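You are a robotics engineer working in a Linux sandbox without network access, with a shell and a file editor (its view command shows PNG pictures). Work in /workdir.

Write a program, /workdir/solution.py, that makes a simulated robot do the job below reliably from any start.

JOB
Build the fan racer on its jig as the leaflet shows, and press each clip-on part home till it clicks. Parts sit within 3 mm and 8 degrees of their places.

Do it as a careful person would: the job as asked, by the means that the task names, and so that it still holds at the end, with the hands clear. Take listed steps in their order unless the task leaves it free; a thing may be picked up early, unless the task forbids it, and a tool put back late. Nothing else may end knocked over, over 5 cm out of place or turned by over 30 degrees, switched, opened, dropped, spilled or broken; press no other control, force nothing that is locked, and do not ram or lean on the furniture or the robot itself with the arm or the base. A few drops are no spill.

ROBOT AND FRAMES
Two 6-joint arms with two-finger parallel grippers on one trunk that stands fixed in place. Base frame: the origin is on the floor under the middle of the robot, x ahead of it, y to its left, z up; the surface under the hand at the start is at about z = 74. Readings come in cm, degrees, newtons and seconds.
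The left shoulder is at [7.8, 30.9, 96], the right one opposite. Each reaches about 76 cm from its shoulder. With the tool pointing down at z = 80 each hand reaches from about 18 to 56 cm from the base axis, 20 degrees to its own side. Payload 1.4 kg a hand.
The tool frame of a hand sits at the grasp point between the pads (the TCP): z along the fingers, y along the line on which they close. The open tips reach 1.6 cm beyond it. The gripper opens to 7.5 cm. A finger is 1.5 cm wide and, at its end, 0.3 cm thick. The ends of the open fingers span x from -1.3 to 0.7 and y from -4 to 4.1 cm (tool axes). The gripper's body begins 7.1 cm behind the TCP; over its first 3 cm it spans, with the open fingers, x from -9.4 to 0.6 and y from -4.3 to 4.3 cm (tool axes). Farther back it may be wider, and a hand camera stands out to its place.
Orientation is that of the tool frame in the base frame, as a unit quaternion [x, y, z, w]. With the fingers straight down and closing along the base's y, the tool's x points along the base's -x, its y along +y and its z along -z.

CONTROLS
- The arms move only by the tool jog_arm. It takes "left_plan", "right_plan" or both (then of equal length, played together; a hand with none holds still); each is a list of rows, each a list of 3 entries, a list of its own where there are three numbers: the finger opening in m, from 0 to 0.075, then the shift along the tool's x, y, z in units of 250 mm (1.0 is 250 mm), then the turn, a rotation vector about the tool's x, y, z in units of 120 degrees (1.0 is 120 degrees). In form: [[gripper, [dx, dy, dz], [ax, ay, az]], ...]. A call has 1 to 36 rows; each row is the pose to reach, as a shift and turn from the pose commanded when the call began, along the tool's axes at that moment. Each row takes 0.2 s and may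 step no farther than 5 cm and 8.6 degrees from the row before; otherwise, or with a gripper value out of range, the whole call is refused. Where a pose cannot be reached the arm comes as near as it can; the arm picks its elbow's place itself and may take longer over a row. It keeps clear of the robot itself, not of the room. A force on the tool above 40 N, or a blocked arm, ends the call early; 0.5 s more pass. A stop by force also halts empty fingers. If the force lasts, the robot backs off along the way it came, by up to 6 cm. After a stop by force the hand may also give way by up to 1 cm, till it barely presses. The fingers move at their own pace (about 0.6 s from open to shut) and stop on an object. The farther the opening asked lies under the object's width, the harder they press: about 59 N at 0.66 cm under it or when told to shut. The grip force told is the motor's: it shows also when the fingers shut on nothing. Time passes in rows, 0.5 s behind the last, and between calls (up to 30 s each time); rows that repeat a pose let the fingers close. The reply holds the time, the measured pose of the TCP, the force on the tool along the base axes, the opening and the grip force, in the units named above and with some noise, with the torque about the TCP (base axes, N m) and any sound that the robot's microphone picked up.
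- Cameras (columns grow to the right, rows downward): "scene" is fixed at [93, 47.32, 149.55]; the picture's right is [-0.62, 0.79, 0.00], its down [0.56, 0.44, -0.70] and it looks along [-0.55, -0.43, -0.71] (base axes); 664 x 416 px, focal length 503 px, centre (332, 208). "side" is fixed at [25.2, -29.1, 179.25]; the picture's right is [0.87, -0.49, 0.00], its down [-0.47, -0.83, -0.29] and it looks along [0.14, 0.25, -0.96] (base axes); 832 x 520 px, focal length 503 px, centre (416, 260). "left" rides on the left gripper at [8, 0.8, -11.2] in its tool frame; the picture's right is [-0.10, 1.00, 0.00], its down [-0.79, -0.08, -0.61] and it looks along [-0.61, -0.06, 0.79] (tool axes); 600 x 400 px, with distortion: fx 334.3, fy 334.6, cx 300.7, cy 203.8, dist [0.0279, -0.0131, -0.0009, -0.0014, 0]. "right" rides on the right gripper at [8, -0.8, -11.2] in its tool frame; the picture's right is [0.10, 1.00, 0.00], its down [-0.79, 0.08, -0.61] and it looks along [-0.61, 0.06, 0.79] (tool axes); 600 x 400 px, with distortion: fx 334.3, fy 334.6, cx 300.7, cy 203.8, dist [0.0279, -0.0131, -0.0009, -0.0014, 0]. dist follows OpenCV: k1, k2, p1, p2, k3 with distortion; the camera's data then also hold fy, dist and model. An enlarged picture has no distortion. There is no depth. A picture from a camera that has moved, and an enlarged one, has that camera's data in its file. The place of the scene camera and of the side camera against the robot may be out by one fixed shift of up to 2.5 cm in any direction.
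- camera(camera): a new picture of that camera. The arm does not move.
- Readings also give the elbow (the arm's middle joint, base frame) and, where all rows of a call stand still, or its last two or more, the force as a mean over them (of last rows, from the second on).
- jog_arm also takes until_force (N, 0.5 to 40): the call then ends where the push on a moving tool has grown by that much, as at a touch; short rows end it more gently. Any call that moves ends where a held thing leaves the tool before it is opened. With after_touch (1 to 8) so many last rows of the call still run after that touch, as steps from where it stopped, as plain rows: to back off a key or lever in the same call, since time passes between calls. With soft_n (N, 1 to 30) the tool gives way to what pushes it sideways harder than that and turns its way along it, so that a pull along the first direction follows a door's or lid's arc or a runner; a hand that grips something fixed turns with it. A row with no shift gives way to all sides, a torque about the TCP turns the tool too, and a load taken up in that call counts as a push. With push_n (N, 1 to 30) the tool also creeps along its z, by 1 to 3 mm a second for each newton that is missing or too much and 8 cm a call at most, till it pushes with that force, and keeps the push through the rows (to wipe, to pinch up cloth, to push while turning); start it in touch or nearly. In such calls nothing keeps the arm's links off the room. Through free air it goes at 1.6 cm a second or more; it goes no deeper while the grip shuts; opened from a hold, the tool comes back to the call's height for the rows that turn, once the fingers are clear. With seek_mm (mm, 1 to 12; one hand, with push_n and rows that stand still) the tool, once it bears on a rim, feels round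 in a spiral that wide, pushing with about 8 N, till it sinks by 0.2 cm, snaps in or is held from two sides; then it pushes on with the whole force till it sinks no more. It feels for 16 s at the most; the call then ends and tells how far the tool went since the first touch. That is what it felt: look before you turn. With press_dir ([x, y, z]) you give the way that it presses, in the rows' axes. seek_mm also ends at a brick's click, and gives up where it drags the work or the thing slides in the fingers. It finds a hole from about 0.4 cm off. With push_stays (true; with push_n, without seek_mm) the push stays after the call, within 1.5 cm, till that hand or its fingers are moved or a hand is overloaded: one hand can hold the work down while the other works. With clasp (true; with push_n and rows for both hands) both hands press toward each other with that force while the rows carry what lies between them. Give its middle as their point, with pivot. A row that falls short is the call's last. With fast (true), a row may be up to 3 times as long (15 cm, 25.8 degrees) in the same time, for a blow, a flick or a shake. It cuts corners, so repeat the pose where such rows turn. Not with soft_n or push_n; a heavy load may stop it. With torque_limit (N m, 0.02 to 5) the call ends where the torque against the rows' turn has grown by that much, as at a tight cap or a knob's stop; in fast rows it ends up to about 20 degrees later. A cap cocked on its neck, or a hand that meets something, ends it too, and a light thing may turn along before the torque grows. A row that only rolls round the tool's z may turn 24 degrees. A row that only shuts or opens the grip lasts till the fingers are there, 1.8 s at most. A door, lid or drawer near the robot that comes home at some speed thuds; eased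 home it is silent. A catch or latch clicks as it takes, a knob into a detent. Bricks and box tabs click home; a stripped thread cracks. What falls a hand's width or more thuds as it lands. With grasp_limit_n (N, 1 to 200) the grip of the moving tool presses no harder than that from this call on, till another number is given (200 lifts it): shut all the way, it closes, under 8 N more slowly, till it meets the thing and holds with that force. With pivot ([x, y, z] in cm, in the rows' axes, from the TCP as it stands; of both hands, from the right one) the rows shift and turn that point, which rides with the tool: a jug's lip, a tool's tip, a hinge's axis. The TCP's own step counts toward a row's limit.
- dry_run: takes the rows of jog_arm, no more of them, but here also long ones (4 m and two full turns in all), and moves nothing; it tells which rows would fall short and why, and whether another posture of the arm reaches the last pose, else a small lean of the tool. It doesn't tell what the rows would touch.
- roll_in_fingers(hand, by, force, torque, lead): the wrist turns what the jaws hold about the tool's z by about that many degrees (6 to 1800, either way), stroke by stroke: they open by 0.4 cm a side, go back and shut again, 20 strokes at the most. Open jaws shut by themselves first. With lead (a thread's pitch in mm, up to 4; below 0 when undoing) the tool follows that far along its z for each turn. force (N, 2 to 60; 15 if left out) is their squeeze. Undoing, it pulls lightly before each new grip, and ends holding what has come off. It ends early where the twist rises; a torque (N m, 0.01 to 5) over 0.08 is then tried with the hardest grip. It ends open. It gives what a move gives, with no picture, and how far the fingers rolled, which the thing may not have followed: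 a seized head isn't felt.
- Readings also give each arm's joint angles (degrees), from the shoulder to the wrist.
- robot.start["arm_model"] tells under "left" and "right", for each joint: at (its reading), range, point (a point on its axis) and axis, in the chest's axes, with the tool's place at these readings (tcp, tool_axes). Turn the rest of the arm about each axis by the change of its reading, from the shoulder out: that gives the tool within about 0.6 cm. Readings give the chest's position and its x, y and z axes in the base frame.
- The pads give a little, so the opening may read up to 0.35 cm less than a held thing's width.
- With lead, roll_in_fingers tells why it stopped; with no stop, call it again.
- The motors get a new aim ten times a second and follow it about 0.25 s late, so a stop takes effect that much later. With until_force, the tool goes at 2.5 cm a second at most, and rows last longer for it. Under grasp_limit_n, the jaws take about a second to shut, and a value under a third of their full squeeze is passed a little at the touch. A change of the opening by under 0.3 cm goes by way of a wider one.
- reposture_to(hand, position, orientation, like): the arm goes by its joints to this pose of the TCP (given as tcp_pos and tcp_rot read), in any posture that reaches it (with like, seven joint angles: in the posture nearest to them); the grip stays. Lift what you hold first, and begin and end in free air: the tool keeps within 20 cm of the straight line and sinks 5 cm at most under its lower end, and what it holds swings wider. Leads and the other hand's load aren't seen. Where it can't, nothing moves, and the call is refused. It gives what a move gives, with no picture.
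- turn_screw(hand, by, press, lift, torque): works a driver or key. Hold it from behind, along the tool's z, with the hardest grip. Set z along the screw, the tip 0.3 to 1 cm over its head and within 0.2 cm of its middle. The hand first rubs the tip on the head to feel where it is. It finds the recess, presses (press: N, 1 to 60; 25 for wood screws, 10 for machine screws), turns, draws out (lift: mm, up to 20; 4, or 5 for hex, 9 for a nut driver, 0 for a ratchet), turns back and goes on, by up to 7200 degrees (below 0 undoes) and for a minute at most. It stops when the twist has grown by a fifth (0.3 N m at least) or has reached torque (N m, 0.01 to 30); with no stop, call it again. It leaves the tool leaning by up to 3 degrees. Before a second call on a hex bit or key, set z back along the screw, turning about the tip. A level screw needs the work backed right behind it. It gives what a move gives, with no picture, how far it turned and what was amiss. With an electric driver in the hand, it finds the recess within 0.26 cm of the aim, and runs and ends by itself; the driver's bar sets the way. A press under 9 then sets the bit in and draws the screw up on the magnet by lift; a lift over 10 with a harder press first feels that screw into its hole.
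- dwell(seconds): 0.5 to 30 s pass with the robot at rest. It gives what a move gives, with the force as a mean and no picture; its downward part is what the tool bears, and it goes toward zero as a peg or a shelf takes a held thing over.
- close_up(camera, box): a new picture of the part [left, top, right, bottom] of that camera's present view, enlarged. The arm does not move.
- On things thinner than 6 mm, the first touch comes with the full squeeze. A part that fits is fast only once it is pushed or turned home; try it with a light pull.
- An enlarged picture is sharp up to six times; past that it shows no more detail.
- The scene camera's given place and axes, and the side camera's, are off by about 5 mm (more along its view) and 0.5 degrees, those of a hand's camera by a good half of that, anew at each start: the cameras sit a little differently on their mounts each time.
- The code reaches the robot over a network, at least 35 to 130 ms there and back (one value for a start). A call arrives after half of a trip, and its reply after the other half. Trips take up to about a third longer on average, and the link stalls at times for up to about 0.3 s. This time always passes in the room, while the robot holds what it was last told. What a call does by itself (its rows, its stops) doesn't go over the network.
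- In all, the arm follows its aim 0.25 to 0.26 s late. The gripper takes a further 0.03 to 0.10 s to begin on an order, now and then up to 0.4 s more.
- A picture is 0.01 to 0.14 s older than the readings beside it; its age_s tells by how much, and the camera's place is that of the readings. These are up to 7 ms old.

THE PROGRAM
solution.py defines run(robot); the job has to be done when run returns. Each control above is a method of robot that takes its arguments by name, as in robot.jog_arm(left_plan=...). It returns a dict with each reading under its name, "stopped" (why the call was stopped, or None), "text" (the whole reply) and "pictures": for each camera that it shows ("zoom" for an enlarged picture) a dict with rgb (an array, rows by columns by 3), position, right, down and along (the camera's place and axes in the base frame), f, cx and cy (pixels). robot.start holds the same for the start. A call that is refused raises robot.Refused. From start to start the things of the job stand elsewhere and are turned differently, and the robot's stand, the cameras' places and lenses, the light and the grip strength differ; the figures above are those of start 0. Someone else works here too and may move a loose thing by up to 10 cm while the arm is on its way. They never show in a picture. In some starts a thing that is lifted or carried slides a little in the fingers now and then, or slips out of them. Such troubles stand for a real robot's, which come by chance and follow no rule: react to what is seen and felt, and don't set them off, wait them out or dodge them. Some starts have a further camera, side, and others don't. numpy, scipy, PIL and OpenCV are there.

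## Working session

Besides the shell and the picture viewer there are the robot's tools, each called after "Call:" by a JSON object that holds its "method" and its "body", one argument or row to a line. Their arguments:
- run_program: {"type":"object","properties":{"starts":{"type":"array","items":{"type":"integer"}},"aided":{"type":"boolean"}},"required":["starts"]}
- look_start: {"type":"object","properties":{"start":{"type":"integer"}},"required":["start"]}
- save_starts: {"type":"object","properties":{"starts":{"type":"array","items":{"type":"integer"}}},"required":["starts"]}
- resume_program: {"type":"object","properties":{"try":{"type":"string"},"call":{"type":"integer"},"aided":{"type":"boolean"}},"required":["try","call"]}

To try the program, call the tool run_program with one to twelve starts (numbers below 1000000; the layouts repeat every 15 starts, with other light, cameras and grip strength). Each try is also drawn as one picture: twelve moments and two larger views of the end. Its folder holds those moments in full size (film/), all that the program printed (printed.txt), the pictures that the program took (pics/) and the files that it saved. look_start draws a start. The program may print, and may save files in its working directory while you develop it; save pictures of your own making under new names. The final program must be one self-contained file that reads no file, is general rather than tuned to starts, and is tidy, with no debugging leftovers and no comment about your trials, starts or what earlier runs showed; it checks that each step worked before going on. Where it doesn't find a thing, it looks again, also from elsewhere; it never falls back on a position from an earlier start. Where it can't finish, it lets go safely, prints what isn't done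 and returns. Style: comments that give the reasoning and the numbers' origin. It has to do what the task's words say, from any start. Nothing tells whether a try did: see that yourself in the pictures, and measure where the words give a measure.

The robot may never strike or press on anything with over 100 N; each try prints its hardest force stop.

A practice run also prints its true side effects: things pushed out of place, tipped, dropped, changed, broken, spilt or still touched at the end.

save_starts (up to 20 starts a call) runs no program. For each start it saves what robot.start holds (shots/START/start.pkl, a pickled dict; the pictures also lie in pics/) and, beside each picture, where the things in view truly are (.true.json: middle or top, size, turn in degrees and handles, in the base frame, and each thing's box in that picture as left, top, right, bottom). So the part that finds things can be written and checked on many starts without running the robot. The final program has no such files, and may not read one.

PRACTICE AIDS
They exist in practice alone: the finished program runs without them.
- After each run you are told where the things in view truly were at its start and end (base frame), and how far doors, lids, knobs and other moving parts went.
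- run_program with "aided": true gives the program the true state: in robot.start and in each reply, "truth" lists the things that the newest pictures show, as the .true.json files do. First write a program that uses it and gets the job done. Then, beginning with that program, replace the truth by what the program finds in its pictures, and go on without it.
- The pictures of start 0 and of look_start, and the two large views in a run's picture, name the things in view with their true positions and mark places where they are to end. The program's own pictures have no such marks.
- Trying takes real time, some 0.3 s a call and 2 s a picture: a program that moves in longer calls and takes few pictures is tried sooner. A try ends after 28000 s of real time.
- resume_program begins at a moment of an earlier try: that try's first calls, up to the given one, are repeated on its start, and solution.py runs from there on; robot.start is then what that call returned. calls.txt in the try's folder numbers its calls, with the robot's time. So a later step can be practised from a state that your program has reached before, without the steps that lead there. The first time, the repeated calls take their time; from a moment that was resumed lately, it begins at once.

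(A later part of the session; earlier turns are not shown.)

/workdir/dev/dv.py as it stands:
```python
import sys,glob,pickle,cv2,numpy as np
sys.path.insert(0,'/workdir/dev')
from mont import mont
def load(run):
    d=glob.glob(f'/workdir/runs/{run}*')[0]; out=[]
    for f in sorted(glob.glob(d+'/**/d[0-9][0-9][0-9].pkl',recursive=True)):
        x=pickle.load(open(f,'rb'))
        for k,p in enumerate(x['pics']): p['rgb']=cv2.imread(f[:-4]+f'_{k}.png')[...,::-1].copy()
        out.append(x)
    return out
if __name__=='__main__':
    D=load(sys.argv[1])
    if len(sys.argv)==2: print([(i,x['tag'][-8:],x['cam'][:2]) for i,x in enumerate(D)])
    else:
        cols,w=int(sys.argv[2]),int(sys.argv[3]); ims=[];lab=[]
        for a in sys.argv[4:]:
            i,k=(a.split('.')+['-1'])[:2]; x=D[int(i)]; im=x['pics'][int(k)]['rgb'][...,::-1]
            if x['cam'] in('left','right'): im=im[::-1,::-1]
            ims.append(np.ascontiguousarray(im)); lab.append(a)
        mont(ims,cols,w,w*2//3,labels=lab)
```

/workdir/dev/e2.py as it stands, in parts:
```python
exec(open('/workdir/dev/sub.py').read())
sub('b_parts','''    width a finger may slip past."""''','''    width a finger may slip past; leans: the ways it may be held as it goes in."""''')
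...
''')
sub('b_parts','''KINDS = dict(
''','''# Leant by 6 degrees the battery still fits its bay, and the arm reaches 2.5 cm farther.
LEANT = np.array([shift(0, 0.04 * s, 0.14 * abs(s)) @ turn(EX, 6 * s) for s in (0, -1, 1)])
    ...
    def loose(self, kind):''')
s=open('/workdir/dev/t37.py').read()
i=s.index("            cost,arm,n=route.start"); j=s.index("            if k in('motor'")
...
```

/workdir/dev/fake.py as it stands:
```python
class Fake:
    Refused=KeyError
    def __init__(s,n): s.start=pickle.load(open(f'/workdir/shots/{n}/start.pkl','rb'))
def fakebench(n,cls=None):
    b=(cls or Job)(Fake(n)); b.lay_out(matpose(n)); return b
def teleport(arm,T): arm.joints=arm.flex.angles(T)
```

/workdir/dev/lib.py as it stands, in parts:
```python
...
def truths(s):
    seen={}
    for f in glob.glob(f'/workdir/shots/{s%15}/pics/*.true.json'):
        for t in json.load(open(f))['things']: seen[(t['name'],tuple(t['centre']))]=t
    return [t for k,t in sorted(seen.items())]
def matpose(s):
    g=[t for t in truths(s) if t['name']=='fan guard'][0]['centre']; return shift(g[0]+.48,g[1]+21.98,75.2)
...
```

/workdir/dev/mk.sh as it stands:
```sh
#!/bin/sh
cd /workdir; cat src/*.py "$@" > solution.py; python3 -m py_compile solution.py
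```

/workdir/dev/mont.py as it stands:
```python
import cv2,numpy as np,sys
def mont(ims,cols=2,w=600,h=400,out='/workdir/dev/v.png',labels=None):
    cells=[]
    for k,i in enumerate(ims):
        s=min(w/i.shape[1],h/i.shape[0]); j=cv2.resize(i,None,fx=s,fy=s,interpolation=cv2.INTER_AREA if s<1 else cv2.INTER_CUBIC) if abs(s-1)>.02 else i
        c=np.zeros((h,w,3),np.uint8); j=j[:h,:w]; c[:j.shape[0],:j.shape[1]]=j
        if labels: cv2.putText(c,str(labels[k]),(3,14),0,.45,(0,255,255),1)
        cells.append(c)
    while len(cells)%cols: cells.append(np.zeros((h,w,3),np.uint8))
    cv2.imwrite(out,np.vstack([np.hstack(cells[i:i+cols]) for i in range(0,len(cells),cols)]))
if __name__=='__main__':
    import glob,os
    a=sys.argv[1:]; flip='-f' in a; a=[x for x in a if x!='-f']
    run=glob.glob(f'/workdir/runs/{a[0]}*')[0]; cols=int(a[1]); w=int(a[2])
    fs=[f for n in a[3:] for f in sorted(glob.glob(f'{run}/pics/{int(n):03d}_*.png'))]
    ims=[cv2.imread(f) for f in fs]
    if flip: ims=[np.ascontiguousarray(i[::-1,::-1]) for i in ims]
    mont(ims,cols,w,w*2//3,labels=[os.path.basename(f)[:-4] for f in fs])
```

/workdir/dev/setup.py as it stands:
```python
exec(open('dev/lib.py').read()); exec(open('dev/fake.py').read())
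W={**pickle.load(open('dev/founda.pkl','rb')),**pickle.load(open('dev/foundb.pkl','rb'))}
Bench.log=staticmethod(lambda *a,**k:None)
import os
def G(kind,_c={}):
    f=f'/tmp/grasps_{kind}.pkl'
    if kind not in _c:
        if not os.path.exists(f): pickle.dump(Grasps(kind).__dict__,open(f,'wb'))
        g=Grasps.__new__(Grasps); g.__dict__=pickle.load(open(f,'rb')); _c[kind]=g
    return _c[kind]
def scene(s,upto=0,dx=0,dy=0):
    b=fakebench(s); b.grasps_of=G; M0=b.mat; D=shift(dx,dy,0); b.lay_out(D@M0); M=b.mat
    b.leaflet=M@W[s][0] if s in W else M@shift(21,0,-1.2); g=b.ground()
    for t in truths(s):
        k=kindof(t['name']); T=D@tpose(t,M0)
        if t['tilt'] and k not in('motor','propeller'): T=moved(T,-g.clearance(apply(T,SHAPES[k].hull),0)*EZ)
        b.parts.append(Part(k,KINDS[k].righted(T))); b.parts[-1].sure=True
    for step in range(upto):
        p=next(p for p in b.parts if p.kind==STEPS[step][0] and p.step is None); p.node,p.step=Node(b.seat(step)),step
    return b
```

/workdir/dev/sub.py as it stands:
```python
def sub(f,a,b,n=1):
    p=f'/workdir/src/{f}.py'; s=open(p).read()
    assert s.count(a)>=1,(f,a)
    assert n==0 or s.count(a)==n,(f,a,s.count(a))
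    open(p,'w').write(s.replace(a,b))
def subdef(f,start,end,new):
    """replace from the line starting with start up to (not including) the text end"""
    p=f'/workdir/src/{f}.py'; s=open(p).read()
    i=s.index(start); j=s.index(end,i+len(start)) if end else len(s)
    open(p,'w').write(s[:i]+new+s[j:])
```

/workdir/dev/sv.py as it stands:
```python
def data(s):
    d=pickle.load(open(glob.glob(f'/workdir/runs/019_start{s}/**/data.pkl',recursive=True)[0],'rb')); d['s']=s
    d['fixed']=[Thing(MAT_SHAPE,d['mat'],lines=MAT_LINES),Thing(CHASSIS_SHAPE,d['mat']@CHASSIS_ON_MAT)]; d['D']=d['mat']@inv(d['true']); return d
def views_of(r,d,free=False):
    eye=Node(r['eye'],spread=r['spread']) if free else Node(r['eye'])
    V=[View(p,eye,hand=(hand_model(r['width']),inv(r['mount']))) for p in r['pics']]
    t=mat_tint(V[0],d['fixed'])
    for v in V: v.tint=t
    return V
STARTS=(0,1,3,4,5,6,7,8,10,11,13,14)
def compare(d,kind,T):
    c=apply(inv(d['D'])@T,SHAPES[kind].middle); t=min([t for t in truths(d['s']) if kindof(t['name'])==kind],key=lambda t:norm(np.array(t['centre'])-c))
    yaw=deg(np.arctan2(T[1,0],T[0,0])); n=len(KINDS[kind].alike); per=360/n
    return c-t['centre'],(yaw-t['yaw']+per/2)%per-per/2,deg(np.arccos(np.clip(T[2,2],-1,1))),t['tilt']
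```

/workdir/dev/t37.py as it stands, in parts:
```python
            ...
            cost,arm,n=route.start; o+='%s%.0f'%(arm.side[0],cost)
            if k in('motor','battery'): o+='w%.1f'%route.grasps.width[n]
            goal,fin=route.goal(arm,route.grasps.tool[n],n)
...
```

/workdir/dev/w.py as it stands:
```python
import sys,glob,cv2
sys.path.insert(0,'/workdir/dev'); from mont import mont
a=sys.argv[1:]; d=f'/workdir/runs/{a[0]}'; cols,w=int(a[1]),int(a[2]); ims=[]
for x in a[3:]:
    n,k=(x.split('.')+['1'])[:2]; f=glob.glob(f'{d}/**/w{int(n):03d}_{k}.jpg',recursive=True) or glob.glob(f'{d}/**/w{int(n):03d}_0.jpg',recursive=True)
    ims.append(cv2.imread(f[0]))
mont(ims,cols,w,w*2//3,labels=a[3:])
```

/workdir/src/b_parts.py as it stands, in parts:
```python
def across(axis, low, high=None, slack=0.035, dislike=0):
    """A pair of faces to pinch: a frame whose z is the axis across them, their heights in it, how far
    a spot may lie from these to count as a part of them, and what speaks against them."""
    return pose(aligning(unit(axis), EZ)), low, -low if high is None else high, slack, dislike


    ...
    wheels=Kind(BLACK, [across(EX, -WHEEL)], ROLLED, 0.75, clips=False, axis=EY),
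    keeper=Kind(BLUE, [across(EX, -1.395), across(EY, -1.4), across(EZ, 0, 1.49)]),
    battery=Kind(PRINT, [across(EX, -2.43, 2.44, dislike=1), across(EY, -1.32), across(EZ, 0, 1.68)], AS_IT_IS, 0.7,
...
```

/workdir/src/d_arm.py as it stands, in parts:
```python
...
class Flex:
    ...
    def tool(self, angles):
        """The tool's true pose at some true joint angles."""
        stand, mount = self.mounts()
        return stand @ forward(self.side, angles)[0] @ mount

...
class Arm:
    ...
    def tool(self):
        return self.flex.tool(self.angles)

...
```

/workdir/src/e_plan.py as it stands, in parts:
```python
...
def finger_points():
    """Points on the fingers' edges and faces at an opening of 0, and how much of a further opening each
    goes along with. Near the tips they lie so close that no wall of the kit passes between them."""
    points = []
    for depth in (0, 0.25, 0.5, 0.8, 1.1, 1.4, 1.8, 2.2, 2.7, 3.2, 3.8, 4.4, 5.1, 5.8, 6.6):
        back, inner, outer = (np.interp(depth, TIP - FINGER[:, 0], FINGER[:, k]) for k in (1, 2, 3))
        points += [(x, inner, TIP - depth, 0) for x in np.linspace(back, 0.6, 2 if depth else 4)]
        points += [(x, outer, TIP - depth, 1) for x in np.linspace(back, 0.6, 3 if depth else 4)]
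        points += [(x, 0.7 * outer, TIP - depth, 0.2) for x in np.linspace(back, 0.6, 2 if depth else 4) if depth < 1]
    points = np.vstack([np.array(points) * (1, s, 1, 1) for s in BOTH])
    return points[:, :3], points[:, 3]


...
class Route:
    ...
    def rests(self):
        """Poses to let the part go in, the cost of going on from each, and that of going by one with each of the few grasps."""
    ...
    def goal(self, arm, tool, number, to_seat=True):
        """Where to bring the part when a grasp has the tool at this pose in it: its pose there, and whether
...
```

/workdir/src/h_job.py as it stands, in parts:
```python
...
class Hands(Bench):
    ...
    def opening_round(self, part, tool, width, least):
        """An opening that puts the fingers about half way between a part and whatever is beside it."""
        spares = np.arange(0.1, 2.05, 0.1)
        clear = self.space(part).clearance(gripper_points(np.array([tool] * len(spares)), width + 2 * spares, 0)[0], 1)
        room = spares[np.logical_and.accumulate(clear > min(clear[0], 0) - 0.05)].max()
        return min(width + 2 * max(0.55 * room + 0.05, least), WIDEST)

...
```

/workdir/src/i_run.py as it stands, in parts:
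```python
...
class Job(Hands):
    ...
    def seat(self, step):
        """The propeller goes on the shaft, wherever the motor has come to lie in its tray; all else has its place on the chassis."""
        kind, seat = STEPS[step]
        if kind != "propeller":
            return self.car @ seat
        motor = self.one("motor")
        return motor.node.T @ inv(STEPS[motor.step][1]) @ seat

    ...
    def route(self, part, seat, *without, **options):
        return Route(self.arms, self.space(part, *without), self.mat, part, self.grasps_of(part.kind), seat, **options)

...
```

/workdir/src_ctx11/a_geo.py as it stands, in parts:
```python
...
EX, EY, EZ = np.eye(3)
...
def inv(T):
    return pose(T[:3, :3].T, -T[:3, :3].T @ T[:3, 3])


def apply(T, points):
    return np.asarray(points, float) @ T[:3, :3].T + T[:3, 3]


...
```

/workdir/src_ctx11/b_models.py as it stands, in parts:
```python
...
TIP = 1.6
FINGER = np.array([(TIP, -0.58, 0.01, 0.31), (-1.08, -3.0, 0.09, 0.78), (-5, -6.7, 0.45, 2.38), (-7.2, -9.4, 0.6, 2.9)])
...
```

```bash
cd /workdir && grep -A12 "STEP 2 keeper" runs/026_start44/log.txt | cut -c1-330; python3 dev/w.py 026_start44 3 520 47.0 49.0 51.0 51.1 52.0 53.0
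```

```text
STEP 2 keeper t=266 cpu=160
 inspect keeper 2 views sup 0.62 margin 0.05 at [-1.6 34.3  0.8] tilt 0 42
 take left cost 11.8 w 2.80/5.1 weak 2.8 tilt 6 [0.72 0.04 0] [0.80 0.06 0] g2.79/12 g2.72/53 off 0.03 sup 0.92 in hand -0.7,0.4,-0.1° -0.09,-0.00,-0.03 45
 h0.70  in [0. 0.] h0.53 h0.49 (0.08,-0.08) h0.51 (-0.09,0.04) h0.52 (-0.08,0.07) h0.50 (-0.01,0.07) <snap jog_arm t=344.4> F0:-0.01,0.03,0.04 HOME 51
 <pop jog_arm t=350.4> open +0.33 jump -0.02,0.06,0.10   (unlocked 0.80/176 0.04/75 doubt 1.0) 52
 end 0.02   (unlocked 0.67/224 0.07/136 doubt 1.0) 54
 inspect keeper 2 views sup 0.31 margin 0.14 at [4.4 9.4 1.9] tilt 17 54
 accept 0.41 78.1 3.8,17.9,-76.0° 0.20,0.31,-0.18 54
 TRUE | keep -12.48,-2.52,3.00 t32 y-43.0
 take left cost 15.3 w 2.80/5.1 weak 3.8 tilt 33 [0.01 0.15 1] TROUBLE the keeper doesn't lie as it did 55
   (unlocked 0.68/245 0.09/110 doubt 1.0) 57
 inspect keeper 2 views sup 0.43 margin 0.08 at [3.7 9.7 1.9] tilt 16 57
 take right cost 29.3 w 2.79/4.0 weak 9.7 tilt 44 [0.02 0.03 2] TROUBLE the keeper doesn't lie as it did 58
```

View /workdir/dev/v.png

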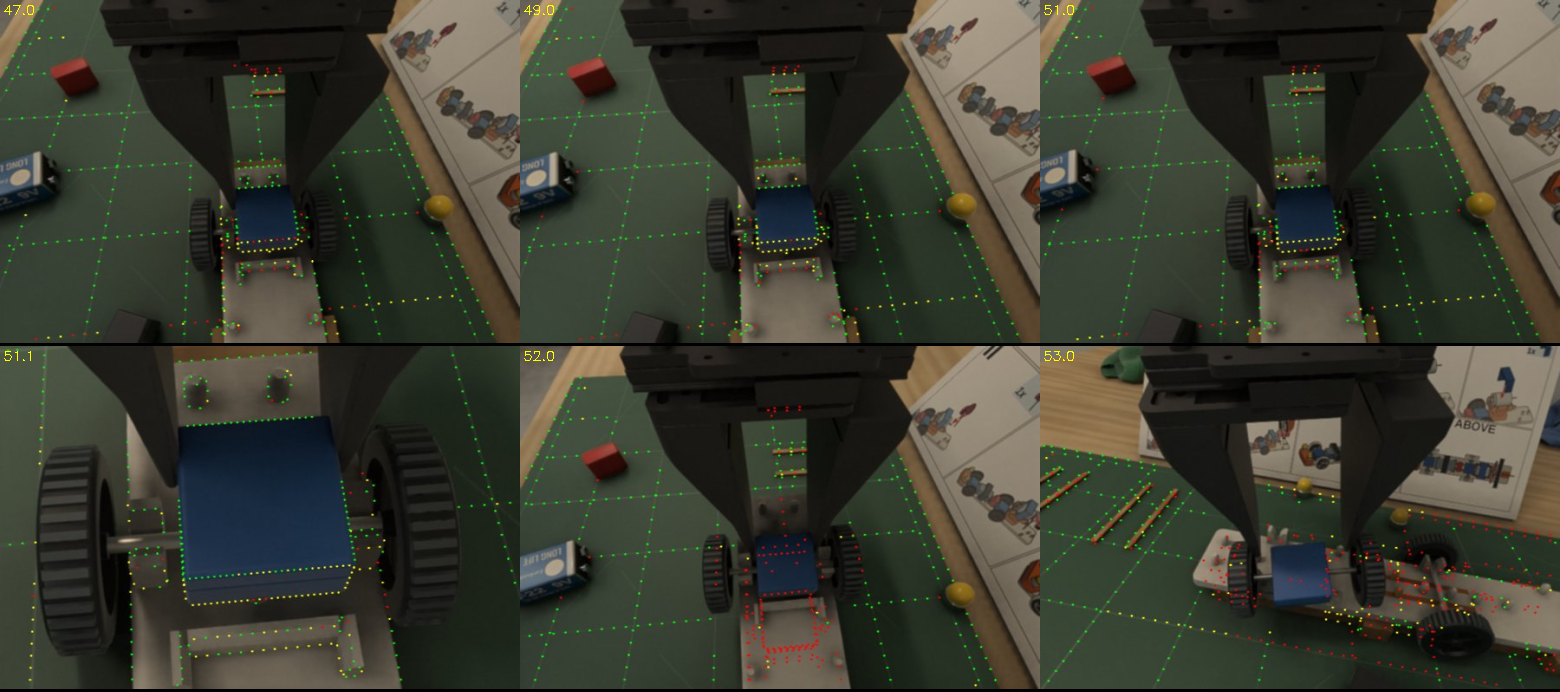

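```bash
cd /workdir && cat > dev/e3.py <<'E'
exec(open('/workdir/dev/sub.py').read())
sub('e_plan','''    goes along with. Near the tips they lie so close that no wall of the kit passes between them."""''',
'''    goes along with. Near the tips they lie so close that no wall of the kit passes between them. A finger's
    hollow back is taken as filled."""''')
sub('e_plan','''        back, inner, outer = (np.interp(depth, TIP - FINGER[:, 0], FINGER[:, k]) for k in (1, 2, 3))
''','''        back, inner, outer = (np.interp(depth, TIP - FINGER[::step, 0], FINGER[::step, k]) for k, step in ((1, 1), (2, 1), (3, 2)))
''')
s=open('/workdir/dev/t37.py').read()
s=s.replace("if k in('motor','battery'): o+='w%.1f'","if k=='keeper': o+='xy'[int(route.grasps.width[n]>2.795)]\n            if k in('motor','battery'): o+='w%.1f'")
open('/workdir/dev/t37.py','w').write(s)
E
python3 dev/e3.py && dev/mk.sh dev/dbg.py && (python3 dev/t37.py 0 1 2 3 4 5 6 7 > /tmp/p1a.txt & python3 dev/t37.py 8 9 10 11 12 13 14 > /tmp/p1b.txt; wait; cat /tmp/p1a.txt /tmp/p1b.txt | sed 's/(inf guard aside)/G/; s/whee://g; s/keep:/K/g')
```

```text
0 x55 13s l7 l7 Kl11x Kr6x batt:l8w2.6 jump:r10 stra:l5 bump:l12 lamp:l9 lamp:l8 pylo:r12 moto:r14w4.4 clam:r6 prop:Gr12>r8 fin:r19>r5 guar:r6
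1 x50 14s l7 l7 Kl12y Kr9x batt:r11w2.6>l5w2.6 jump:r5 stra:r4 bump:l6 lamp:l8 lamp:l9 pylo:r5 moto:r9w2.8 clam:r4 prop:Gr11>r8 fin:r3 guar:r6
2 x50 12s l7 l7 Kl8x Kl6x batt:l6w2.6 jump:r6 stra:l5 bump:l6 lamp:l7 lamp:l8 pylo:l12>r5 moto:r10w2.8 clam:r4 prop:Gr11>r8 fin:r7 guar:r6
3 x60 15s l7 r8 Kl14x Kl10x batt:l20w2.6>l14w2.6 jump:(inf askew)r27 stra:l10 bump:l17>l10 lamp:l11 lamp:l12 pylo:r13>r6 moto:r15w4.4 clam:r11 prop:Gr13>r8 fin:r8 guar:r7
4 x50 15s l7 r9 Kr11x Kr5x batt:r5w2.6 jump:r20>t13>r4 stra:r4 bump:l6 lamp:l9 lamp:l11 pylo:r4 moto:r9w2.8 clam:r3 prop:Gr11>r7 fin:r3 guar:r6
5 x55 14s l7 l7 Kl11x Kl12x>l6x batt:l6w2.6 jump:l26>l6 stra:r10>l5 bump:l5 lamp:l9 lamp:l31 pylo:r7 moto:r15w4.4 clam:r6 prop:Gr12>r8 fin:r8 guar:r6
6 x50 15s l7 l9 Kl13y Kl9x batt:r11w2.6>r5w2.6 jump:r4 stra:r5 bump:l17>t90>l8 lamp:r11 lamp:r11 pylo:r4 moto:r9w2.8 clam:r3 prop:Gr11>r7 fin:r3 guar:r6
7 x55 15s l7 l8 Kl11x Kl8x batt:l6w2.6 jump:r19>t13>l8 stra:l6 bump:l6 lamp:l10 lamp:l11 pylo:r7 moto:r14w4.4 clam:r5 prop:Gr12>r8 fin:r4 guar:r6
8 x50 12s l7 l10 Kl8x Kl5x batt:l5w2.6 jump:r6 stra:r6 bump:l5 lamp:l7 lamp:l9 pylo:r5 moto:r9w2.8 clam:r4 prop:Gr11>r8 fin:r4 guar:r6
9 x50 12s l7 l8 Kr13y Kl11y>r5x batt:l5w2.6 jump:r5 stra:r4 bump:l6 lamp:l8 lamp:l8 pylo:r5 moto:r9w2.8 clam:r4 prop:Gr11>r8 fin:r3 guar:r6
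10 x55 18s l7 l7 Kl10x Kl6x batt:r15w2.6>l6w2.6 jump:r17>t13>l6 stra:l14>t90>l8 bump:l6 lamp:l8 lamp:l15 pylo:r5 moto:r15w4.4 clam:l11 prop:Gr12>(inf fin aside)r10>r8 fin:r5 guar:r6
11 x60 13s l8 r8 Kr18x Kl19y>r6x batt:l19w2.6>r13w2.6 jump:r11 stra:r8 bump:l13 lamp:l13 lamp:r12 pylo:r7 moto:r15w4.4 clam:r8 prop:Gr12>r10 fin:r13>r7 guar:r6
12 x50 13s l7 l7 Kl7x Kl5x batt:l6w2.6 jump:r9 stra:l4 bump:l6 lamp:l8 lamp:l9 pylo:r11>r5 moto:r11w2.8 clam:r4 prop:Gr11>(inf fin aside)r9>r8 fin:r4 guar:r6
13 x50 17s l7 l7 Kl10x Kl8x batt:l5w2.6 jump:l6 stra:l5 bump:l8 lamp:l8 lamp:l11 pylo:r18>t74>l11>r4 moto:r9w2.8 clam:r3 prop:Gr11>r8 fin:r3 guar:r6
14 x55 12s l7 l8 Kl12y Kl10x batt:l8w2.6 jump:l10 stra:r8 bump:l7 lamp:r13 lamp:l13 pylo:r11>r5 moto:r14w4.4 clam:r5 prop:Gr11>r8 fin:r4 guar:r6
```

```bash
cd /workdir && cat > dev/t52.py <<'E'
exec(open('dev/setup.py').read())
for s in (14,1,6,9):
    b=scene(s,2); seat=b.seat(2)
    for p in [p for p in b.parts if p.kind=='keeper']:
        r=b.route(p,seat); g=r.grasps; y=g.width>2.795; x=(g.width>2.7)&~y
        tot={a:r.taking[a]+r.seating[a] for a in b.arms}
        c,a,n=r.start; goal,fin=r.goal(a,g.tool[n],n); T=inv(b.car)@goal@g.tool[n]
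        print(s,'direct x',round(min(min(t[x].min() for t in tot.values()),99)),'y',round(min(min(t[y].min() for t in tot.values()),99)),'via',round(min((r.taking[a][r.few]+r.rests[2][a]).min() for a in b.arms)),'| tip',apply(T,(0,0,TIP)).round(2),'z',T[:3,2].round(2),'x',T[:3,0].round(2),'open',b.opening_round(p,goal@g.tool[n],g.width[n],.15)-g.width[n])
E
python3 dev/t52.py
```

```text
14 direct x 13 y 15 via 18 | tip [-9.    0.25  1.14] z [ 0.    0.5  -0.87] x [-0.   -0.87 -0.5 ] open 2.3
14 direct x 13 y 14 via 18 | tip [-9.    0.25  1.14] z [ 0.    0.5  -0.87] x [-0.   -0.87 -0.5 ] open 2.3
1 direct x 10 y 12 via 15 | tip [-9.   -0.15  0.94] z [-0.    0.21 -0.98] x [-0.   -0.98 -0.21] open 2.3
1 direct x 16 y 16 via 18 | tip [-9.    0.15  1.14] z [ 0.    0.5  -0.87] x [ 0.   -0.87 -0.5 ] open 2.3
6 direct x 13 y 13 via 17 | tip [-10.36   0.     0.74] z [ 0.5  -0.   -0.87] x [-0.87  0.   -0.5 ] open 0.6499999999999999
6 direct x 13 y 13 via 17 | tip [-10.36   0.     0.74] z [ 0.5  -0.   -0.87] x [-0.87  0.   -0.5 ] open 0.6499999999999999
9 direct x 14 y 17 via 15 | tip [-9.   -1.15  0.94] z [-0.    0.1  -0.99] x [-0.   -0.99 -0.1 ] open 2.3
9 direct x 14 y 13 via 17 | tip [-10.76   0.     0.74] z [-0.59  0.   -0.81] x [ 0.81 -0.   -0.59] open 0.2999999999999998
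```

```bash
cd /workdir && python3 - <<'E'
exec(open('/workdir/dev/sub.py').read())
sub('b_parts','''across(EY, -1.4), across(EZ, 0, 1.49)]),''','''across(EY, -1.4, dislike=3), across(EZ, 0, 1.49)]),''')
sub('b_parts','''KINDS = dict(
''','''# Disliked are the pinches that leave a finger next to no room at the seat, as between the keeper and a tyre.
KINDS = dict(
''')
E
rm /tmp/grasps_keeper.pkl; cat src/f_find.py
```

```text
# ---------------------------------------------------------------------------------------------
# Finding the mat, the leaflet and the parts by their colours and outlines.
# ---------------------------------------------------------------------------------------------
def level_grid(xs, ys, z):
    return np.stack(np.meshgrid(xs, ys, [z], indexing="ij"), -1)[:, :, 0]


def find_mat(picture):
    """Roughly where a fixed camera sees the mat: where a rectangle of its size covers most green and least wood."""
    view, places, found = View(picture, Node(camera_pose(picture))), level_grid(np.arange(10, 100, 0.5), np.arange(-75, 75, 0.5), MAT_Z), []
    for cast_ in ((0, 0, 0), (0.1, -0.1, 0), (-0.07, 0.08, 0)):       # plain, warm and cold light
        odds = paint_odds(view.rgb, cast_)
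        seen = cv2.remap(odds[..., MAT] - odds[..., WOOD], view.pixels(places).astype(np.float32), None, cv2.INTER_LINEAR)
        merit = cv2.blur(seen, tuple(int(4 * half) for half in MAT_HALF[::-1]), borderType=cv2.BORDER_CONSTANT)
        found.append((merit.max(), shift(*places.reshape(-1, 3)[merit.argmax()])))
    return max(found, key=lambda pair: pair[0])


class Clues:
    """What each spot of a view says for (up to 1) or against (down to -1) a part of each paint being there,
    rather than the mat, the table or the chassis. Hidden spots and those of known parts say nothing."""
    CELL = 2

    def __init__(self, view, fixed, known=()):
        self.view, grid = view, view.grid(self.CELL)
        self.rays = view.rays(grid.reshape(-1, 2))
        behind = cast(view.eye.T[:3, 3], self.rays, view.solids(fixed))[2].reshape(grid.shape[:2])
        like = paint_likes(view.colours(grid), view.tint)
        like[..., ROOM] = (like[..., [ROOM, STEEL, WHITE, BLACK]] * (1, 0.6, 1, 0.25)).max(-1)     # the floor is grey, the robot black
        behind[behind < 0] = ROOM
        ground = np.zeros(behind.shape, np.float32)
        for paint in np.unique(behind):     # the model's edges may be a spot off
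            ground = np.maximum(ground, like[..., paint] * cv2.dilate((behind == paint).astype(np.uint8), np.ones((3, 3))))
        other = 0.2 * like.max(-1)
        says = (like - (ground + 0.4 * other)[..., None]) / (like + (ground + other)[..., None])
        says[..., CHROME] = 0       # it mirrors the mat
        self.says, self.open = np.moveaxis(says, -1, 0)[:HIDDEN].astype(np.float16), np.ones(behind.shape, bool)
        border = np.pad(np.zeros(np.subtract(behind.shape, 2), bool), 1, constant_values=True)
        self.hush(border | (behind == HIDDEN))
        for thing in known:
            self.cover(thing)

    def hush(self, spots):
        spots = cv2.dilate(spots.astype(np.uint8), np.ones((3, 3))) > 0
        self.says[:, spots], self.open[spots] = 0, False

    def cover(self, thing):
        self.hush((cast(self.view.eye.T[:3, 3], self.rays, [(thing.shape, thing.node.T)])[1] == 0).reshape(self.open.shape))

    def spots(self, points):
        """The rows and columns of some points; the border takes all that lie outside."""
        at = np.clip(self.view.pixels(points) / self.CELL, 0, np.array(self.open.shape[::-1]) - 1).astype(int)
        return at[..., 1], at[..., 0]

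    def worth(self, point, radius):
        """How well it shows what lies round a point."""
        distance = norm(self.view.eye.T[:3, 3] - point)
        return self.open[self.spots(point + radius * ALL_ROUND * (1, 1, 0.5))].mean() ** 2 * min(self.view.f / distance / 14, 1)

    def judge(self, shape, point, blur):
        """A function that tells for some poses near a point how many square cm speak for the shape and how many it covers."""
        middles, paints, areas = shape.skin
        view, used, (height, width) = self.view, np.unique(paints), self.open.shape
        sigma = blur * view.f / norm(view.eye.T[:3, 3] - point) / self.CELL
        maps = np.array([cv2.GaussianBlur(self.says[p].astype(np.float32), (0, 0), sigma) for p in used])
        maps[:, [0, -1]] = maps[:, :, [0, -1]] = 0
        layer, maps = (np.searchsorted(used, paints) * height * width).astype(np.int32), maps.ravel()
        lens = np.array([[view.f, 0, view.centre[0]], [0, view.f, view.centre[1]], [0, 0, self.CELL]]) @ inv(view.eye.T)[:3]
        points = np.c_[middles, np.ones(len(middles))].T.astype(np.float32)

        def rate(poses):
            u, v, depth = ((lens @ poses).astype(np.float32).reshape(-1, 4) @ points).reshape(len(poses), 3, -1).swapaxes(0, 1)
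            spot = layer + np.clip(v / depth, 0, height - 1).astype(np.int32) * width + np.clip(u / depth, 0, width - 1).astype(np.int32)
            to_eye = unit(((view.eye.T[:3, 3] - poses[:, :3, 3])[:, None] @ poses[:, :3, :3])[:, 0] - shape.middle)
            near = np.exp(30 * (to_eye @ ALL_ROUND.T - 1)).astype(np.float32)
            shown = near / near.sum(1, keepdims=True) @ areas
            return (shown * maps[spot]).sum(1), shown.sum(1)
        return rate


def mean_say(clues, points, paint):
    """What the views that see them say on the whole about a paint at some points."""
    total, count = 0, 0.3
    for clue in clues:
        spots = clue.spots(points)
        weight = clue.open[spots] * np.minimum(35 / norm(points - clue.view.eye.T[:3, 3], axis=-1), 1) ** 2
        total, count = total + weight * clue.says[paint][spots], count + weight
    return total / count


def find_leaflet(clues, mat):
    """The leaflet's pose, from where its white lower margin ends on the table; None if that isn't seen."""
    xs, ys = np.arange(15, 36, 0.25), np.arange(-48, 48, 0.25)
    white = mean_say(clues, apply(mat, level_grid(xs, ys, TABLE_Z - MAT_Z)), WHITE).astype(np.float32)
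    found = []
    for yaw in np.arange(-16, 16.1, 0.5):
        x, y, _ = np.moveaxis(apply(turn(EZ, -yaw), level_grid(np.arange(-36, 37) / 4, np.arange(-100, 101) / 4, 0)), -1, 0)
        inside, around = (x > 0) & (x < 2) & (np.abs(y) < 21), (x > -1.5) & (x < 2) & (np.abs(y) < 24)
        merit = cv2.filter2D(white, -1, (inside / inside.sum() - (around ^ inside) / (around ^ inside).sum()).astype(np.float32),
                             borderType=cv2.BORDER_CONSTANT)
        row, column = np.unravel_index(merit.argmax(), merit.shape)
        found.append((merit.max(), mat @ shift(xs[row], ys[column], TABLE_Z - MAT_Z) @ turn(EZ, yaw)))
    merit, T = max(found, key=lambda pair: pair[0])
    return T if merit > 0.6 else None


def patches(clues, places, paint):
    """The patches of a paint among a grid of places, largest first, each as its points."""
    heat = cv2.blur(mean_say(clues, places, paint).astype(np.float32), (2, 2))
    count, labels = cv2.connectedComponents(cv2.dilate((heat > 0.12).astype(np.uint8), np.ones((3, 3))))
    found = [places[(labels == k) & (heat > 0.12)] for k in range(1, count)]
    return sorted(found, key=len, reverse=True)[:8]


def best_clues(clues, point, radius, count):
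    """The few views that show a place best, from directions that differ."""
    worths, chosen = np.array([clue.worth(point, radius) for clue in clues]), []
    directions = unit([clue.view.eye.T[:3, 3] - point for clue in clues])
    least = 0.2 * worths.max()
    while len(chosen) < count and worths.max() > least:
        best = worths.argmax()
        chosen.append(clues[best])
        worths *= 1 - 0.5 * np.exp(12 * (directions @ directions[best] - 1))
        worths[best] = 0
    return chosen


def is_gone(clues, thing):
    """Whether some view that has a good sight of a thing's place shows the bare ground there, and none shows the thing."""
    centre = apply(thing.node.T, thing.shape.middle)
    says = [np.divide(*clue.judge(thing.shape, centre, 0.25)(thing.node.T[None]))[0]
            for clue in clues if clue.worth(centre, thing.shape.radius) > 0.35]
    return bool(says) and max(says) < -0.25


CUBE = np.array([pose(R) for R in Rotation.create_group("O").as_matrix()])


class Search:
    """Tries a shape in many poses on a patch, and breeds those that the clues speak for."""

    def __init__(self, kind, clues, patch, ground, rng):
        self.kind, self.ground, self.rng = KINDS[kind], ground, rng
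        self.shape = shape = SHAPES[kind]
        self.point, count = patch.mean(0), 900
        self.clues = best_clues(clues, self.point, min(shape.radius, 3), 4)
        self.merit, self.share, self.poses = 0, 0, []
        if not self.clues:
            return
        # Most parts stand upright or lean a little; some lie on another side.
        poses = np.where(rng.random((count, 1, 1)) < 0.6, np.eye(4), rng.choice(CUBE, count))
        poses = self.turned(poses, rng.normal(0, 0.35, (count, 3)) * (rng.random((count, 1)) < 0.4))
        poses = self.turned(poses, rng.uniform(-np.pi, np.pi, (count, 1)) * EZ)
        middles, paints, _ = shape.skin
        anchors = (rng.choice(middles[paints == self.kind.paint], count) - shape.middle) * rng.random((count, 1)) ** 0.5 + shape.middle
        poses[:, :3, 3] = rng.choice(patch, count) - (poses[:, :3, :3] @ anchors[..., None])[..., 0]
        poses = self.rested(poses)
        for blur, kept, step, rounds in ((0.4, 30, 1.0, 3), (0.25, 12, 0.45, 4), (0.15, 5, 0.2, 5)):
            self.judges = [clue.judge(shape, self.point, blur) for clue in self.clues]
            poses = self.distinct(poses, self.rate(poses)[0], kept)
            for _ in range(rounds):
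                poses = self.bred(poses, step)
        merits, areas = self.rate(poses)
        self.poses, self.merit, self.share = poses[np.argsort(-merits)], merits.max(), merits.max() / areas[merits.argmax()]

    def rate(self, poses):
        """The clues' mean verdict, less a little for lying askew and for floating or sinking, and all for being off the table."""
        merit, area = np.mean([judge(poses) for judge in self.judges], 0)
        askew = np.minimum(np.arccos(np.clip(np.abs(poses[:, 2, :3]).max(1), 0, 1)) / 0.15, 1) + (poses[:, 2, 2] < 0.7)
        off = self.ground.height(poses[:, :3, :3] @ self.shape.middle + poses[:, :3, 3]) < TABLE_Z - 1
        return merit - area * (0.015 * askew + 0.06 * np.minimum(np.abs(self.heights(poses)), 2) + off), area

    def heights(self, poses):
        points = np.vstack([self.shape.skin[0][::3], self.shape.hull[::len(self.shape.hull) // 50 + 1]])
        return self.ground.clearance(points @ poses[:, :3, :3].swapaxes(1, 2) + poses[:, None, :3, 3], 0)

    def rested(self, poses, which=1):
        poses[:, 2, 3] -= self.heights(poses) * which
        return poses

    def turned(self, poses, vectors):
        """Each pose turned about the shape's middle."""
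        new = poses.copy()
        new[:, :3, :3] = Rotation.from_rotvec(vectors).as_matrix() @ poses[:, :3, :3]
        new[:, :3, 3] += (poses[:, :3, :3] - new[:, :3, :3]) @ self.shape.middle
        return new

    def distinct(self, poses, merits, count):
        poses, kept = poses[np.argsort(-merits)], []
        while len(poses) and len(kept) < count:
            kept.append(poses[0])
            poses = poses[norm((poses - poses[0])[:, :3], axis=(1, 2)) > 0.6]
        return np.array(kept)

    def bred(self, poses, step, brood=14):
        young, rng = np.repeat(poses, brood, 0), self.rng
        size = step * rng.uniform(0.3, 1.3, (len(young), 1))
        size[::brood] = 0
        young = self.turned(young, rng.normal(0, 0.3, (len(young), 3)) * size * np.where(rng.random(size.shape) < 0.5, 1, EZ))
        young[:, :3, 3] += rng.normal(0, 0.5, (len(young), 3)) * size
        young = self.rested(young, (rng.random(len(young)) < 0.75) & (size[:, 0] > 0))
        return young[self.rate(young)[0].reshape(-1, brood).argmax(1) + brood * np.arange(len(poses))]

    def rivals(self):
        """The best pose, and those others that the colours can hardly tell from it: it may be the other way round."""
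        best, about = self.poses[0], shift(*self.shape.middle)
        turned = np.vstack([self.poses, self.rested(best @ about @ CUBE @ inv(about))])
        for step in (0.3, 0.2):
            turned = self.bred(turned, step, 8)
        merits, areas = self.rate(turned)
        kept = []
        for k in np.argsort(-merits):
            if merits[k] > merits.max() - 0.13 * areas[k] and not any(self.kind.same(turned[k], T) for T in kept):
                kept.append(turned[k])
        return [self.kind.righted(T) for T in kept[:8]]


class Verdict:
    """The pose of a part that some close views bear out best, the share of its edges that they show there
    (support), and by how much it beats the next best way that the part might lie (margin)."""

    def __init__(self, search, views, others):
        self.search, self.views, self.others = search, views, others
        tried = [self.fitted(T) for T in search.rivals()]
        for _ in range(3):      # the colours may leave a leaning part some ten degrees off, too far for the edges to pull it in
            best = self.ranked(tried)[0]
            if best.support < 0.35:
                tried += [self.fitted(T) for T in search.turned(np.array([best.T] * 6), search.rng.normal(0, 0.15, (6, 3)))]
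                about = shift(*search.shape.middle)
                tried.append(self.fitted(self.ranked(tried)[0].T @ about @ turn(EZ, 180) @ inv(about)))
        best, *rest = self.ranked(tried)
        self.T, self.support = search.kind.righted(best.T), best.support
        self.margin = min((best.score - other.score for other in rest if not search.kind.same(other.T, best.T)), default=1)

    def fitted(self, T):
        thing = Thing(self.search.shape, Node(T, 0.3, 8))
        support, _, weight = Fit(self.views, self.others + [thing], (0.35, 0.18, 0.08)).support(thing)
        merit, area = self.search.rate(thing.node.T[None])
        return SimpleNamespace(T=thing.node.T, support=support, weight=weight, merit=merit[0], area=area[0])

    def ranked(self, tried):
        """Edges that are found speak for a pose and missing ones against it (some 15 % are found by chance);
        its colours count too, and so does standing upright."""
        weight, area = (max(np.mean([getattr(t, name) for t in tried]), 1e-6) for name in ("weight", "area"))
        for t in tried:
            upright = self.search.kind.righted(t.T)[2, 2] > 0.7
            t.score = (t.support - 0.15) * t.weight / weight + 0.5 * t.merit / area + 0.08 * upright
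        return sorted(tried, key=lambda t: -t.score)


def identify(clues, places, kinds, ground, rng, shunned=()):
    """Finds as many as it can of some parts among a grid of places, as pairs of kind and pose. Parts of one
    colour vie for the patches: the pairing that explains most wins. Shunned are pairs of a kind and a point."""
    kinds, found = list(kinds), []
    while kinds:
        seen = {paint: patches(clues, places, paint) for paint in {KINDS[kind].paint for kind in kinds}}
        searches = [(kind, Search(kind, clues, patch, ground, rng)) for kind in dict.fromkeys(kinds) for patch in seen[KINDS[kind].paint]]
        taken, waiting = [], set()
        for kind, search in sorted(searches, key=lambda pair: -pair[1].merit):
            if search.share < 0.1 or kind not in kinds or kind in waiting:
                continue
            shape, T = search.shape, search.kind.righted(search.poses[0])
            centre = apply(T, shape.middle)
            if any(kind == other and norm(centre - point) < 2.5 for other, point in shunned):
                continue
            if any(norm(centre - point) < 0.7 * (shape.radius + radius) for point, radius in taken):
                waiting.add(kind)       # it is tried again without what has been explained
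                continue
            taken.append((centre, shape.radius))
            found.append((kind, T))
            kinds.remove(kind)
            for clue in clues:
                clue.cover(Thing(shape, T))
        if not taken:
            break
    return found
```

```bash
cd /workdir && grep -H -B1 -A1 "LOST" runs/026_*/log.txt runs/027_*/log.txt | grep -E "LOST|survey" | sed 's/runs\///; s/\/log.txt//' | cut -c1-170 | head -50; grep -H "survey 100" runs/026_*/log.txt runs/027_*/log.txt | grep -v "missing \[\]" | cut -c1-200
```

```text
026_start31:   LOST keeper [11.66  8.34  0.74]
026_start31:   LOST clamp [  5.7  -16.51   1.48]
026_start32:   LOST lamp [-1.26 37.82 -0.29]
026_start33:   LOST jumper [14.45  2.29  0.88]
026_start37:   LOST clamp [-17.19 -33.25   1.17]
026_start40:   LOST clamp [14.3   3.22  1.48]
026_start40:   LOST clamp [14.41  3.23  1.49]
026_start43:   LOST pylon [-6.    5.85  1.78]
026_start43:   LOST keeper [4.52 9.02 2.14]
026_start44:   LOST keeper [3.69 9.74 1.87]
027_start34:   LOST battery [-8.37 -1.7   0.84]
027_start40:   LOST clamp [14.27  3.23  1.48]
027_start40:   LOST clamp [14.34  3.16  1.51]
runs/026_start40/log.txt:survey 100: 17 views  missing ['strap']
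runs/027_start40/log.txt:survey 100: 18 views  missing ['strap']
runs/027_start42/log.txt:survey 100: 16 views  missing ['bumper']
```

```bash
cd /workdir && for r in 027_start40 026_start33 026_start37 026_start32 027_start42 027_start34; do echo $r; grep -A2 -E "LOST|missing \['" runs/$r/log.txt | cut -c1-140 | head -8; done
```

```text
027_start40
survey 100: 18 views  missing ['strap']
STEP 0 wheels t=104 cpu=13
 inspect wheels 2 views sup 0.41 margin 1.00 at [-4.4 39.8  1.3] tilt 10 24
--
   LOST clamp [14.27  3.23  1.48]
 inspect wheels 2 views sup 0.39 margin 1.00 at [ 7.4 34.3  1.9] tilt 1 33
survey 13: 6 views [('clamp', [14.0, 3.0])] missing ['strap']
 take left cost 7.1 w 3.72/5.5 weak 2.4 tilt 35 [0.48 0.23 2] [0.48 0.24 1] SET 0 [0.15 0.06 0.07] GRP [0.37 0.01 0.1 ] g3.74/7 GRP [0.38 0.
026_start33
   LOST jumper [14.45  2.29  0.88]
 inspect battery 2 views sup 0.59 margin 0.28 at [-15.3  -0.4   0.8] tilt 0 75
survey 13: 8 views [('jumper', [14.0, 2.0])] missing []
026_start37
   LOST clamp [-17.19 -33.25   1.17]
 inspect jumper 3 views sup 0.61 margin 0.05 at [-11.3  -6.5   1.3] tilt 90 98
survey 13: 4 views [('clamp', [-17.0, -33.0])] missing []
026_start32
   LOST lamp [-1.26 37.82 -0.29]
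 inspect strap 2 views sup 0.37 margin 1.00 at [-2.4  5.4  1.1] tilt 0 110
survey 13: 6 views [('lamp', [-1.0, 38.0])] missing []
027_start42
survey 100: 16 views  missing ['bumper']
STEP 0 wheels t=104 cpu=12
 inspect wheels 2 views sup 0.40 margin 1.00 at [-9.5  4.2  1.9] tilt 1 22
027_start34
   LOST battery [-8.37 -1.7   0.84]
 inspect keeper 3 views sup 0.54 margin 0.06 at [-14.1  -1.7   0.7] tilt 0 44
survey 13: 5 views [('battery', [-3.0, -7.0])] missing []
```

```bash
cd /workdir && cat dev/t34.py dev/lib.py | cut -c1-260; python3 - <<'E'
exec(open('dev/lib.py').read())
for s,k in((10,'strap'),(12,'bumper')):
    M=matpose(s)
    for t in truths(s):
        if k in t['name']: print(s,t['centre'],t['tilt'],apply(inv(M),t['centre']).round(1))
E
```

```text
exec(open('dev/lib.py').read()); exec(open('dev/sv.py').read())
W={}
for s in map(int,sys.argv[2:]):
    d=data(s); t0=time.time(); C=[Clues(views_of(r,d)[0],d['fixed']) for r in d['survey'] if r['locked']]; t1=time.time()
    L=find_leaflet(C,d['mat'])
    if L is not None:
        for c in C: c.cover(Thing(LEAFLET_SHAPE,L))
    places=apply(d['mat'],level_grid(np.arange(-19.5,30,.5),np.arange(-55,55,.5),0.)); ground=Space([(t.shape,t.node.T) for t in d['fixed']]); places[...,2]=np.maximum(ground.height(places),TABLE_Z)+1
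    F=identify(C,places,[k for k,_ in STEPS],ground,rng); o=[]
    for k,T in F:
        e,y,t,tt=compare(d,k,T)
        if norm(e)>.5 and k!='propeller' or norm(e)>1.2 or (abs(t-tt)>10 and k!='motor'): o.append('%s e%.1f y%.0f t%.0f/%d at %s;'%(k,norm(e),y,t,tt,(inv(d['mat'])@T)[:2,3].round()))
    print(s,len(C),'found',len(F),'t %.1f %.1f'%(t1-t0,time.time()-t1),None if L is None else (inv(d['mat'])@L)[:2,3].round(),*o)
    W[s]=(None if L is None else inv(d['mat'])@L,[(k,inv(d['mat'])@T) for k,T in F])
pickle.dump(W,open(f'dev/found{sys.argv[1]}.pkl','wb'))
import os
os.environ['OMP_NUM_THREADS']=os.environ['OPENBLAS_NUM_THREADS']='1'
import sys,pickle,json,glob
sys.path.insert(0,'/workdir/dev')
for f in sorted(glob.glob('/workdir/src/*.py')): exec(compile(open(f).read(),f,'exec'))
from dv import load
from mont import mont
np.set_printoptions(suppress=True,precision=3,linewidth=170)
def meas(r,side): return pose(Rotation.from_quat(r[side+'_tcp_rot']).as_matrix(),r[side+'_tcp_pos'])
def draw(view,fit,scale=1,flip=None,crop=None):
    im=np.clip(view.rgb[...,::-1],0,255).astype(np.uint8)
    if scale!=1: im=cv2.resize(im,None,fx=scale,fy=scale,interpolation=cv2.INTER_CUBIC)
    im=np.ascontiguousarray(im)
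    for m in (fit.marks if fit else []):
        if m.view is view:
            px=view.pixels(apply(m.thing.node.T,m.points))*scale
            for p,a in zip(px,m.agreed):
                c=(0,255,0) if a>.4 else (0,255,255) if a>.1 else (0,0,255)
                cv2.circle(im,tuple(np.round((p-.5)*8).astype(int)),5 if scale<1.5 else 8,c,-1,cv2.LINE_AA,3)
    if crop is not None:
        c=(np.array(crop)*scale).astype(int); im=im[max(0,c[1]):c[3],max(0,c[0]):c[2]]
    if (view.hand is not None) if flip is None else flip: im=np.ascontiguousarray(im[::-1,::-1])
    return im
def truths(s):
    seen={}
    for f in glob.glob(f'/workdir/shots/{s%15}/pics/*.true.json'):
        for t in json.load(open(f))['things']: seen[(t['name'],tuple(t['centre']))]=t
    return [t for k,t in sorted(seen.items())]
def matpose(s):
    g=[t for t in truths(s) if t['name']=='fan guard'][0]['centre']; return shift(g[0]+.48,g[1]+21.98,75.2)
def kindof(name): return 'wheels' if 'wheel' in name else name.split()[-1]
def tpose(t,M=None):
    k=kindof(t['name'])
    if k=='motor': return M@shift(10.0,-30.37,1.38)@turn(EZ,-90)
    if k=='propeller': return M@shift(.5,-30.47,1.0)@turn(EZ,-90)
    mid=SHAPES[k].middle
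    T=shift(*t['centre'])@turn(EZ,t['yaw'])@shift(*-mid)
    if k!='wheels' and t['tilt']==0: T[2,3]=t['foot_top_z'][0]
    return T
def oldfingers(w):
    L=[]
    for s in(-1,1):
        for prof in ([(1.6,-.6,.3),(-1.1,-3.4,.75)],[(-1.1,-3.4,.75),(-6.,-8.5,2.9),(-7.5,-9.4,2.9)]):
            L.append(Piece([(x,s*(w/2+y),z) for z,xb,t in prof for x in(xb,.65) for y in(0,t)],HIDDEN,.12,0))
    return L+[box((-9.4,.7),(-4.8,4.8),(-11,-6.9),HIDDEN,trust=0)]
def mkviews(x,cm=1.,degrees=4):
    cam=x['cam']; T=camera_pose(x['pics'][0]); eye=Node(T,cm,degrees); hand=None
    if cam in('left','right'): hand=(oldfingers(x['r'][cam+'_width']),inv(T)@meas(x['r'],cam))
    return [View(p,eye,hand=hand) for p in x['pics']]
def trueworld(s):
    M=matpose(s); th=[Thing(MAT_SHAPE,M,lines=MAT_LINES),Thing(CHASSIS_SHAPE,M@CHASSIS_ON_MAT)]
    for t in truths(s):
        k=kindof(t['name'])
        if t['tilt']==0 or k=='motor': th.append(Thing(SHAPES[k],tpose(t,M),.7))
    return th
rng=np.random.default_rng(0)
def locate(V,th,fine=True):
    t=mat_tint(V[0].rgb)
    for v in V: v.tint=np.r_[t,0]
    align_roughly(V[0],th,rng); f=Fit(V[:1],th,(1.2,.7,.4,.25))
    if fine: f=Fit(V,th,(.25,.12,.08))
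    return f
10 [32.3, 36.9, 74.8] 90 [-18.2  31.9  -0.4]
12 [27.6, 28.4, 75.0] 0 [-17.9  23.4  -0.2]
```

```bash
cd /workdir && python3 dev/w.py 027_start42 4 400 $(seq -f '%g.0' 5 20)
```

```text
(no output)
```

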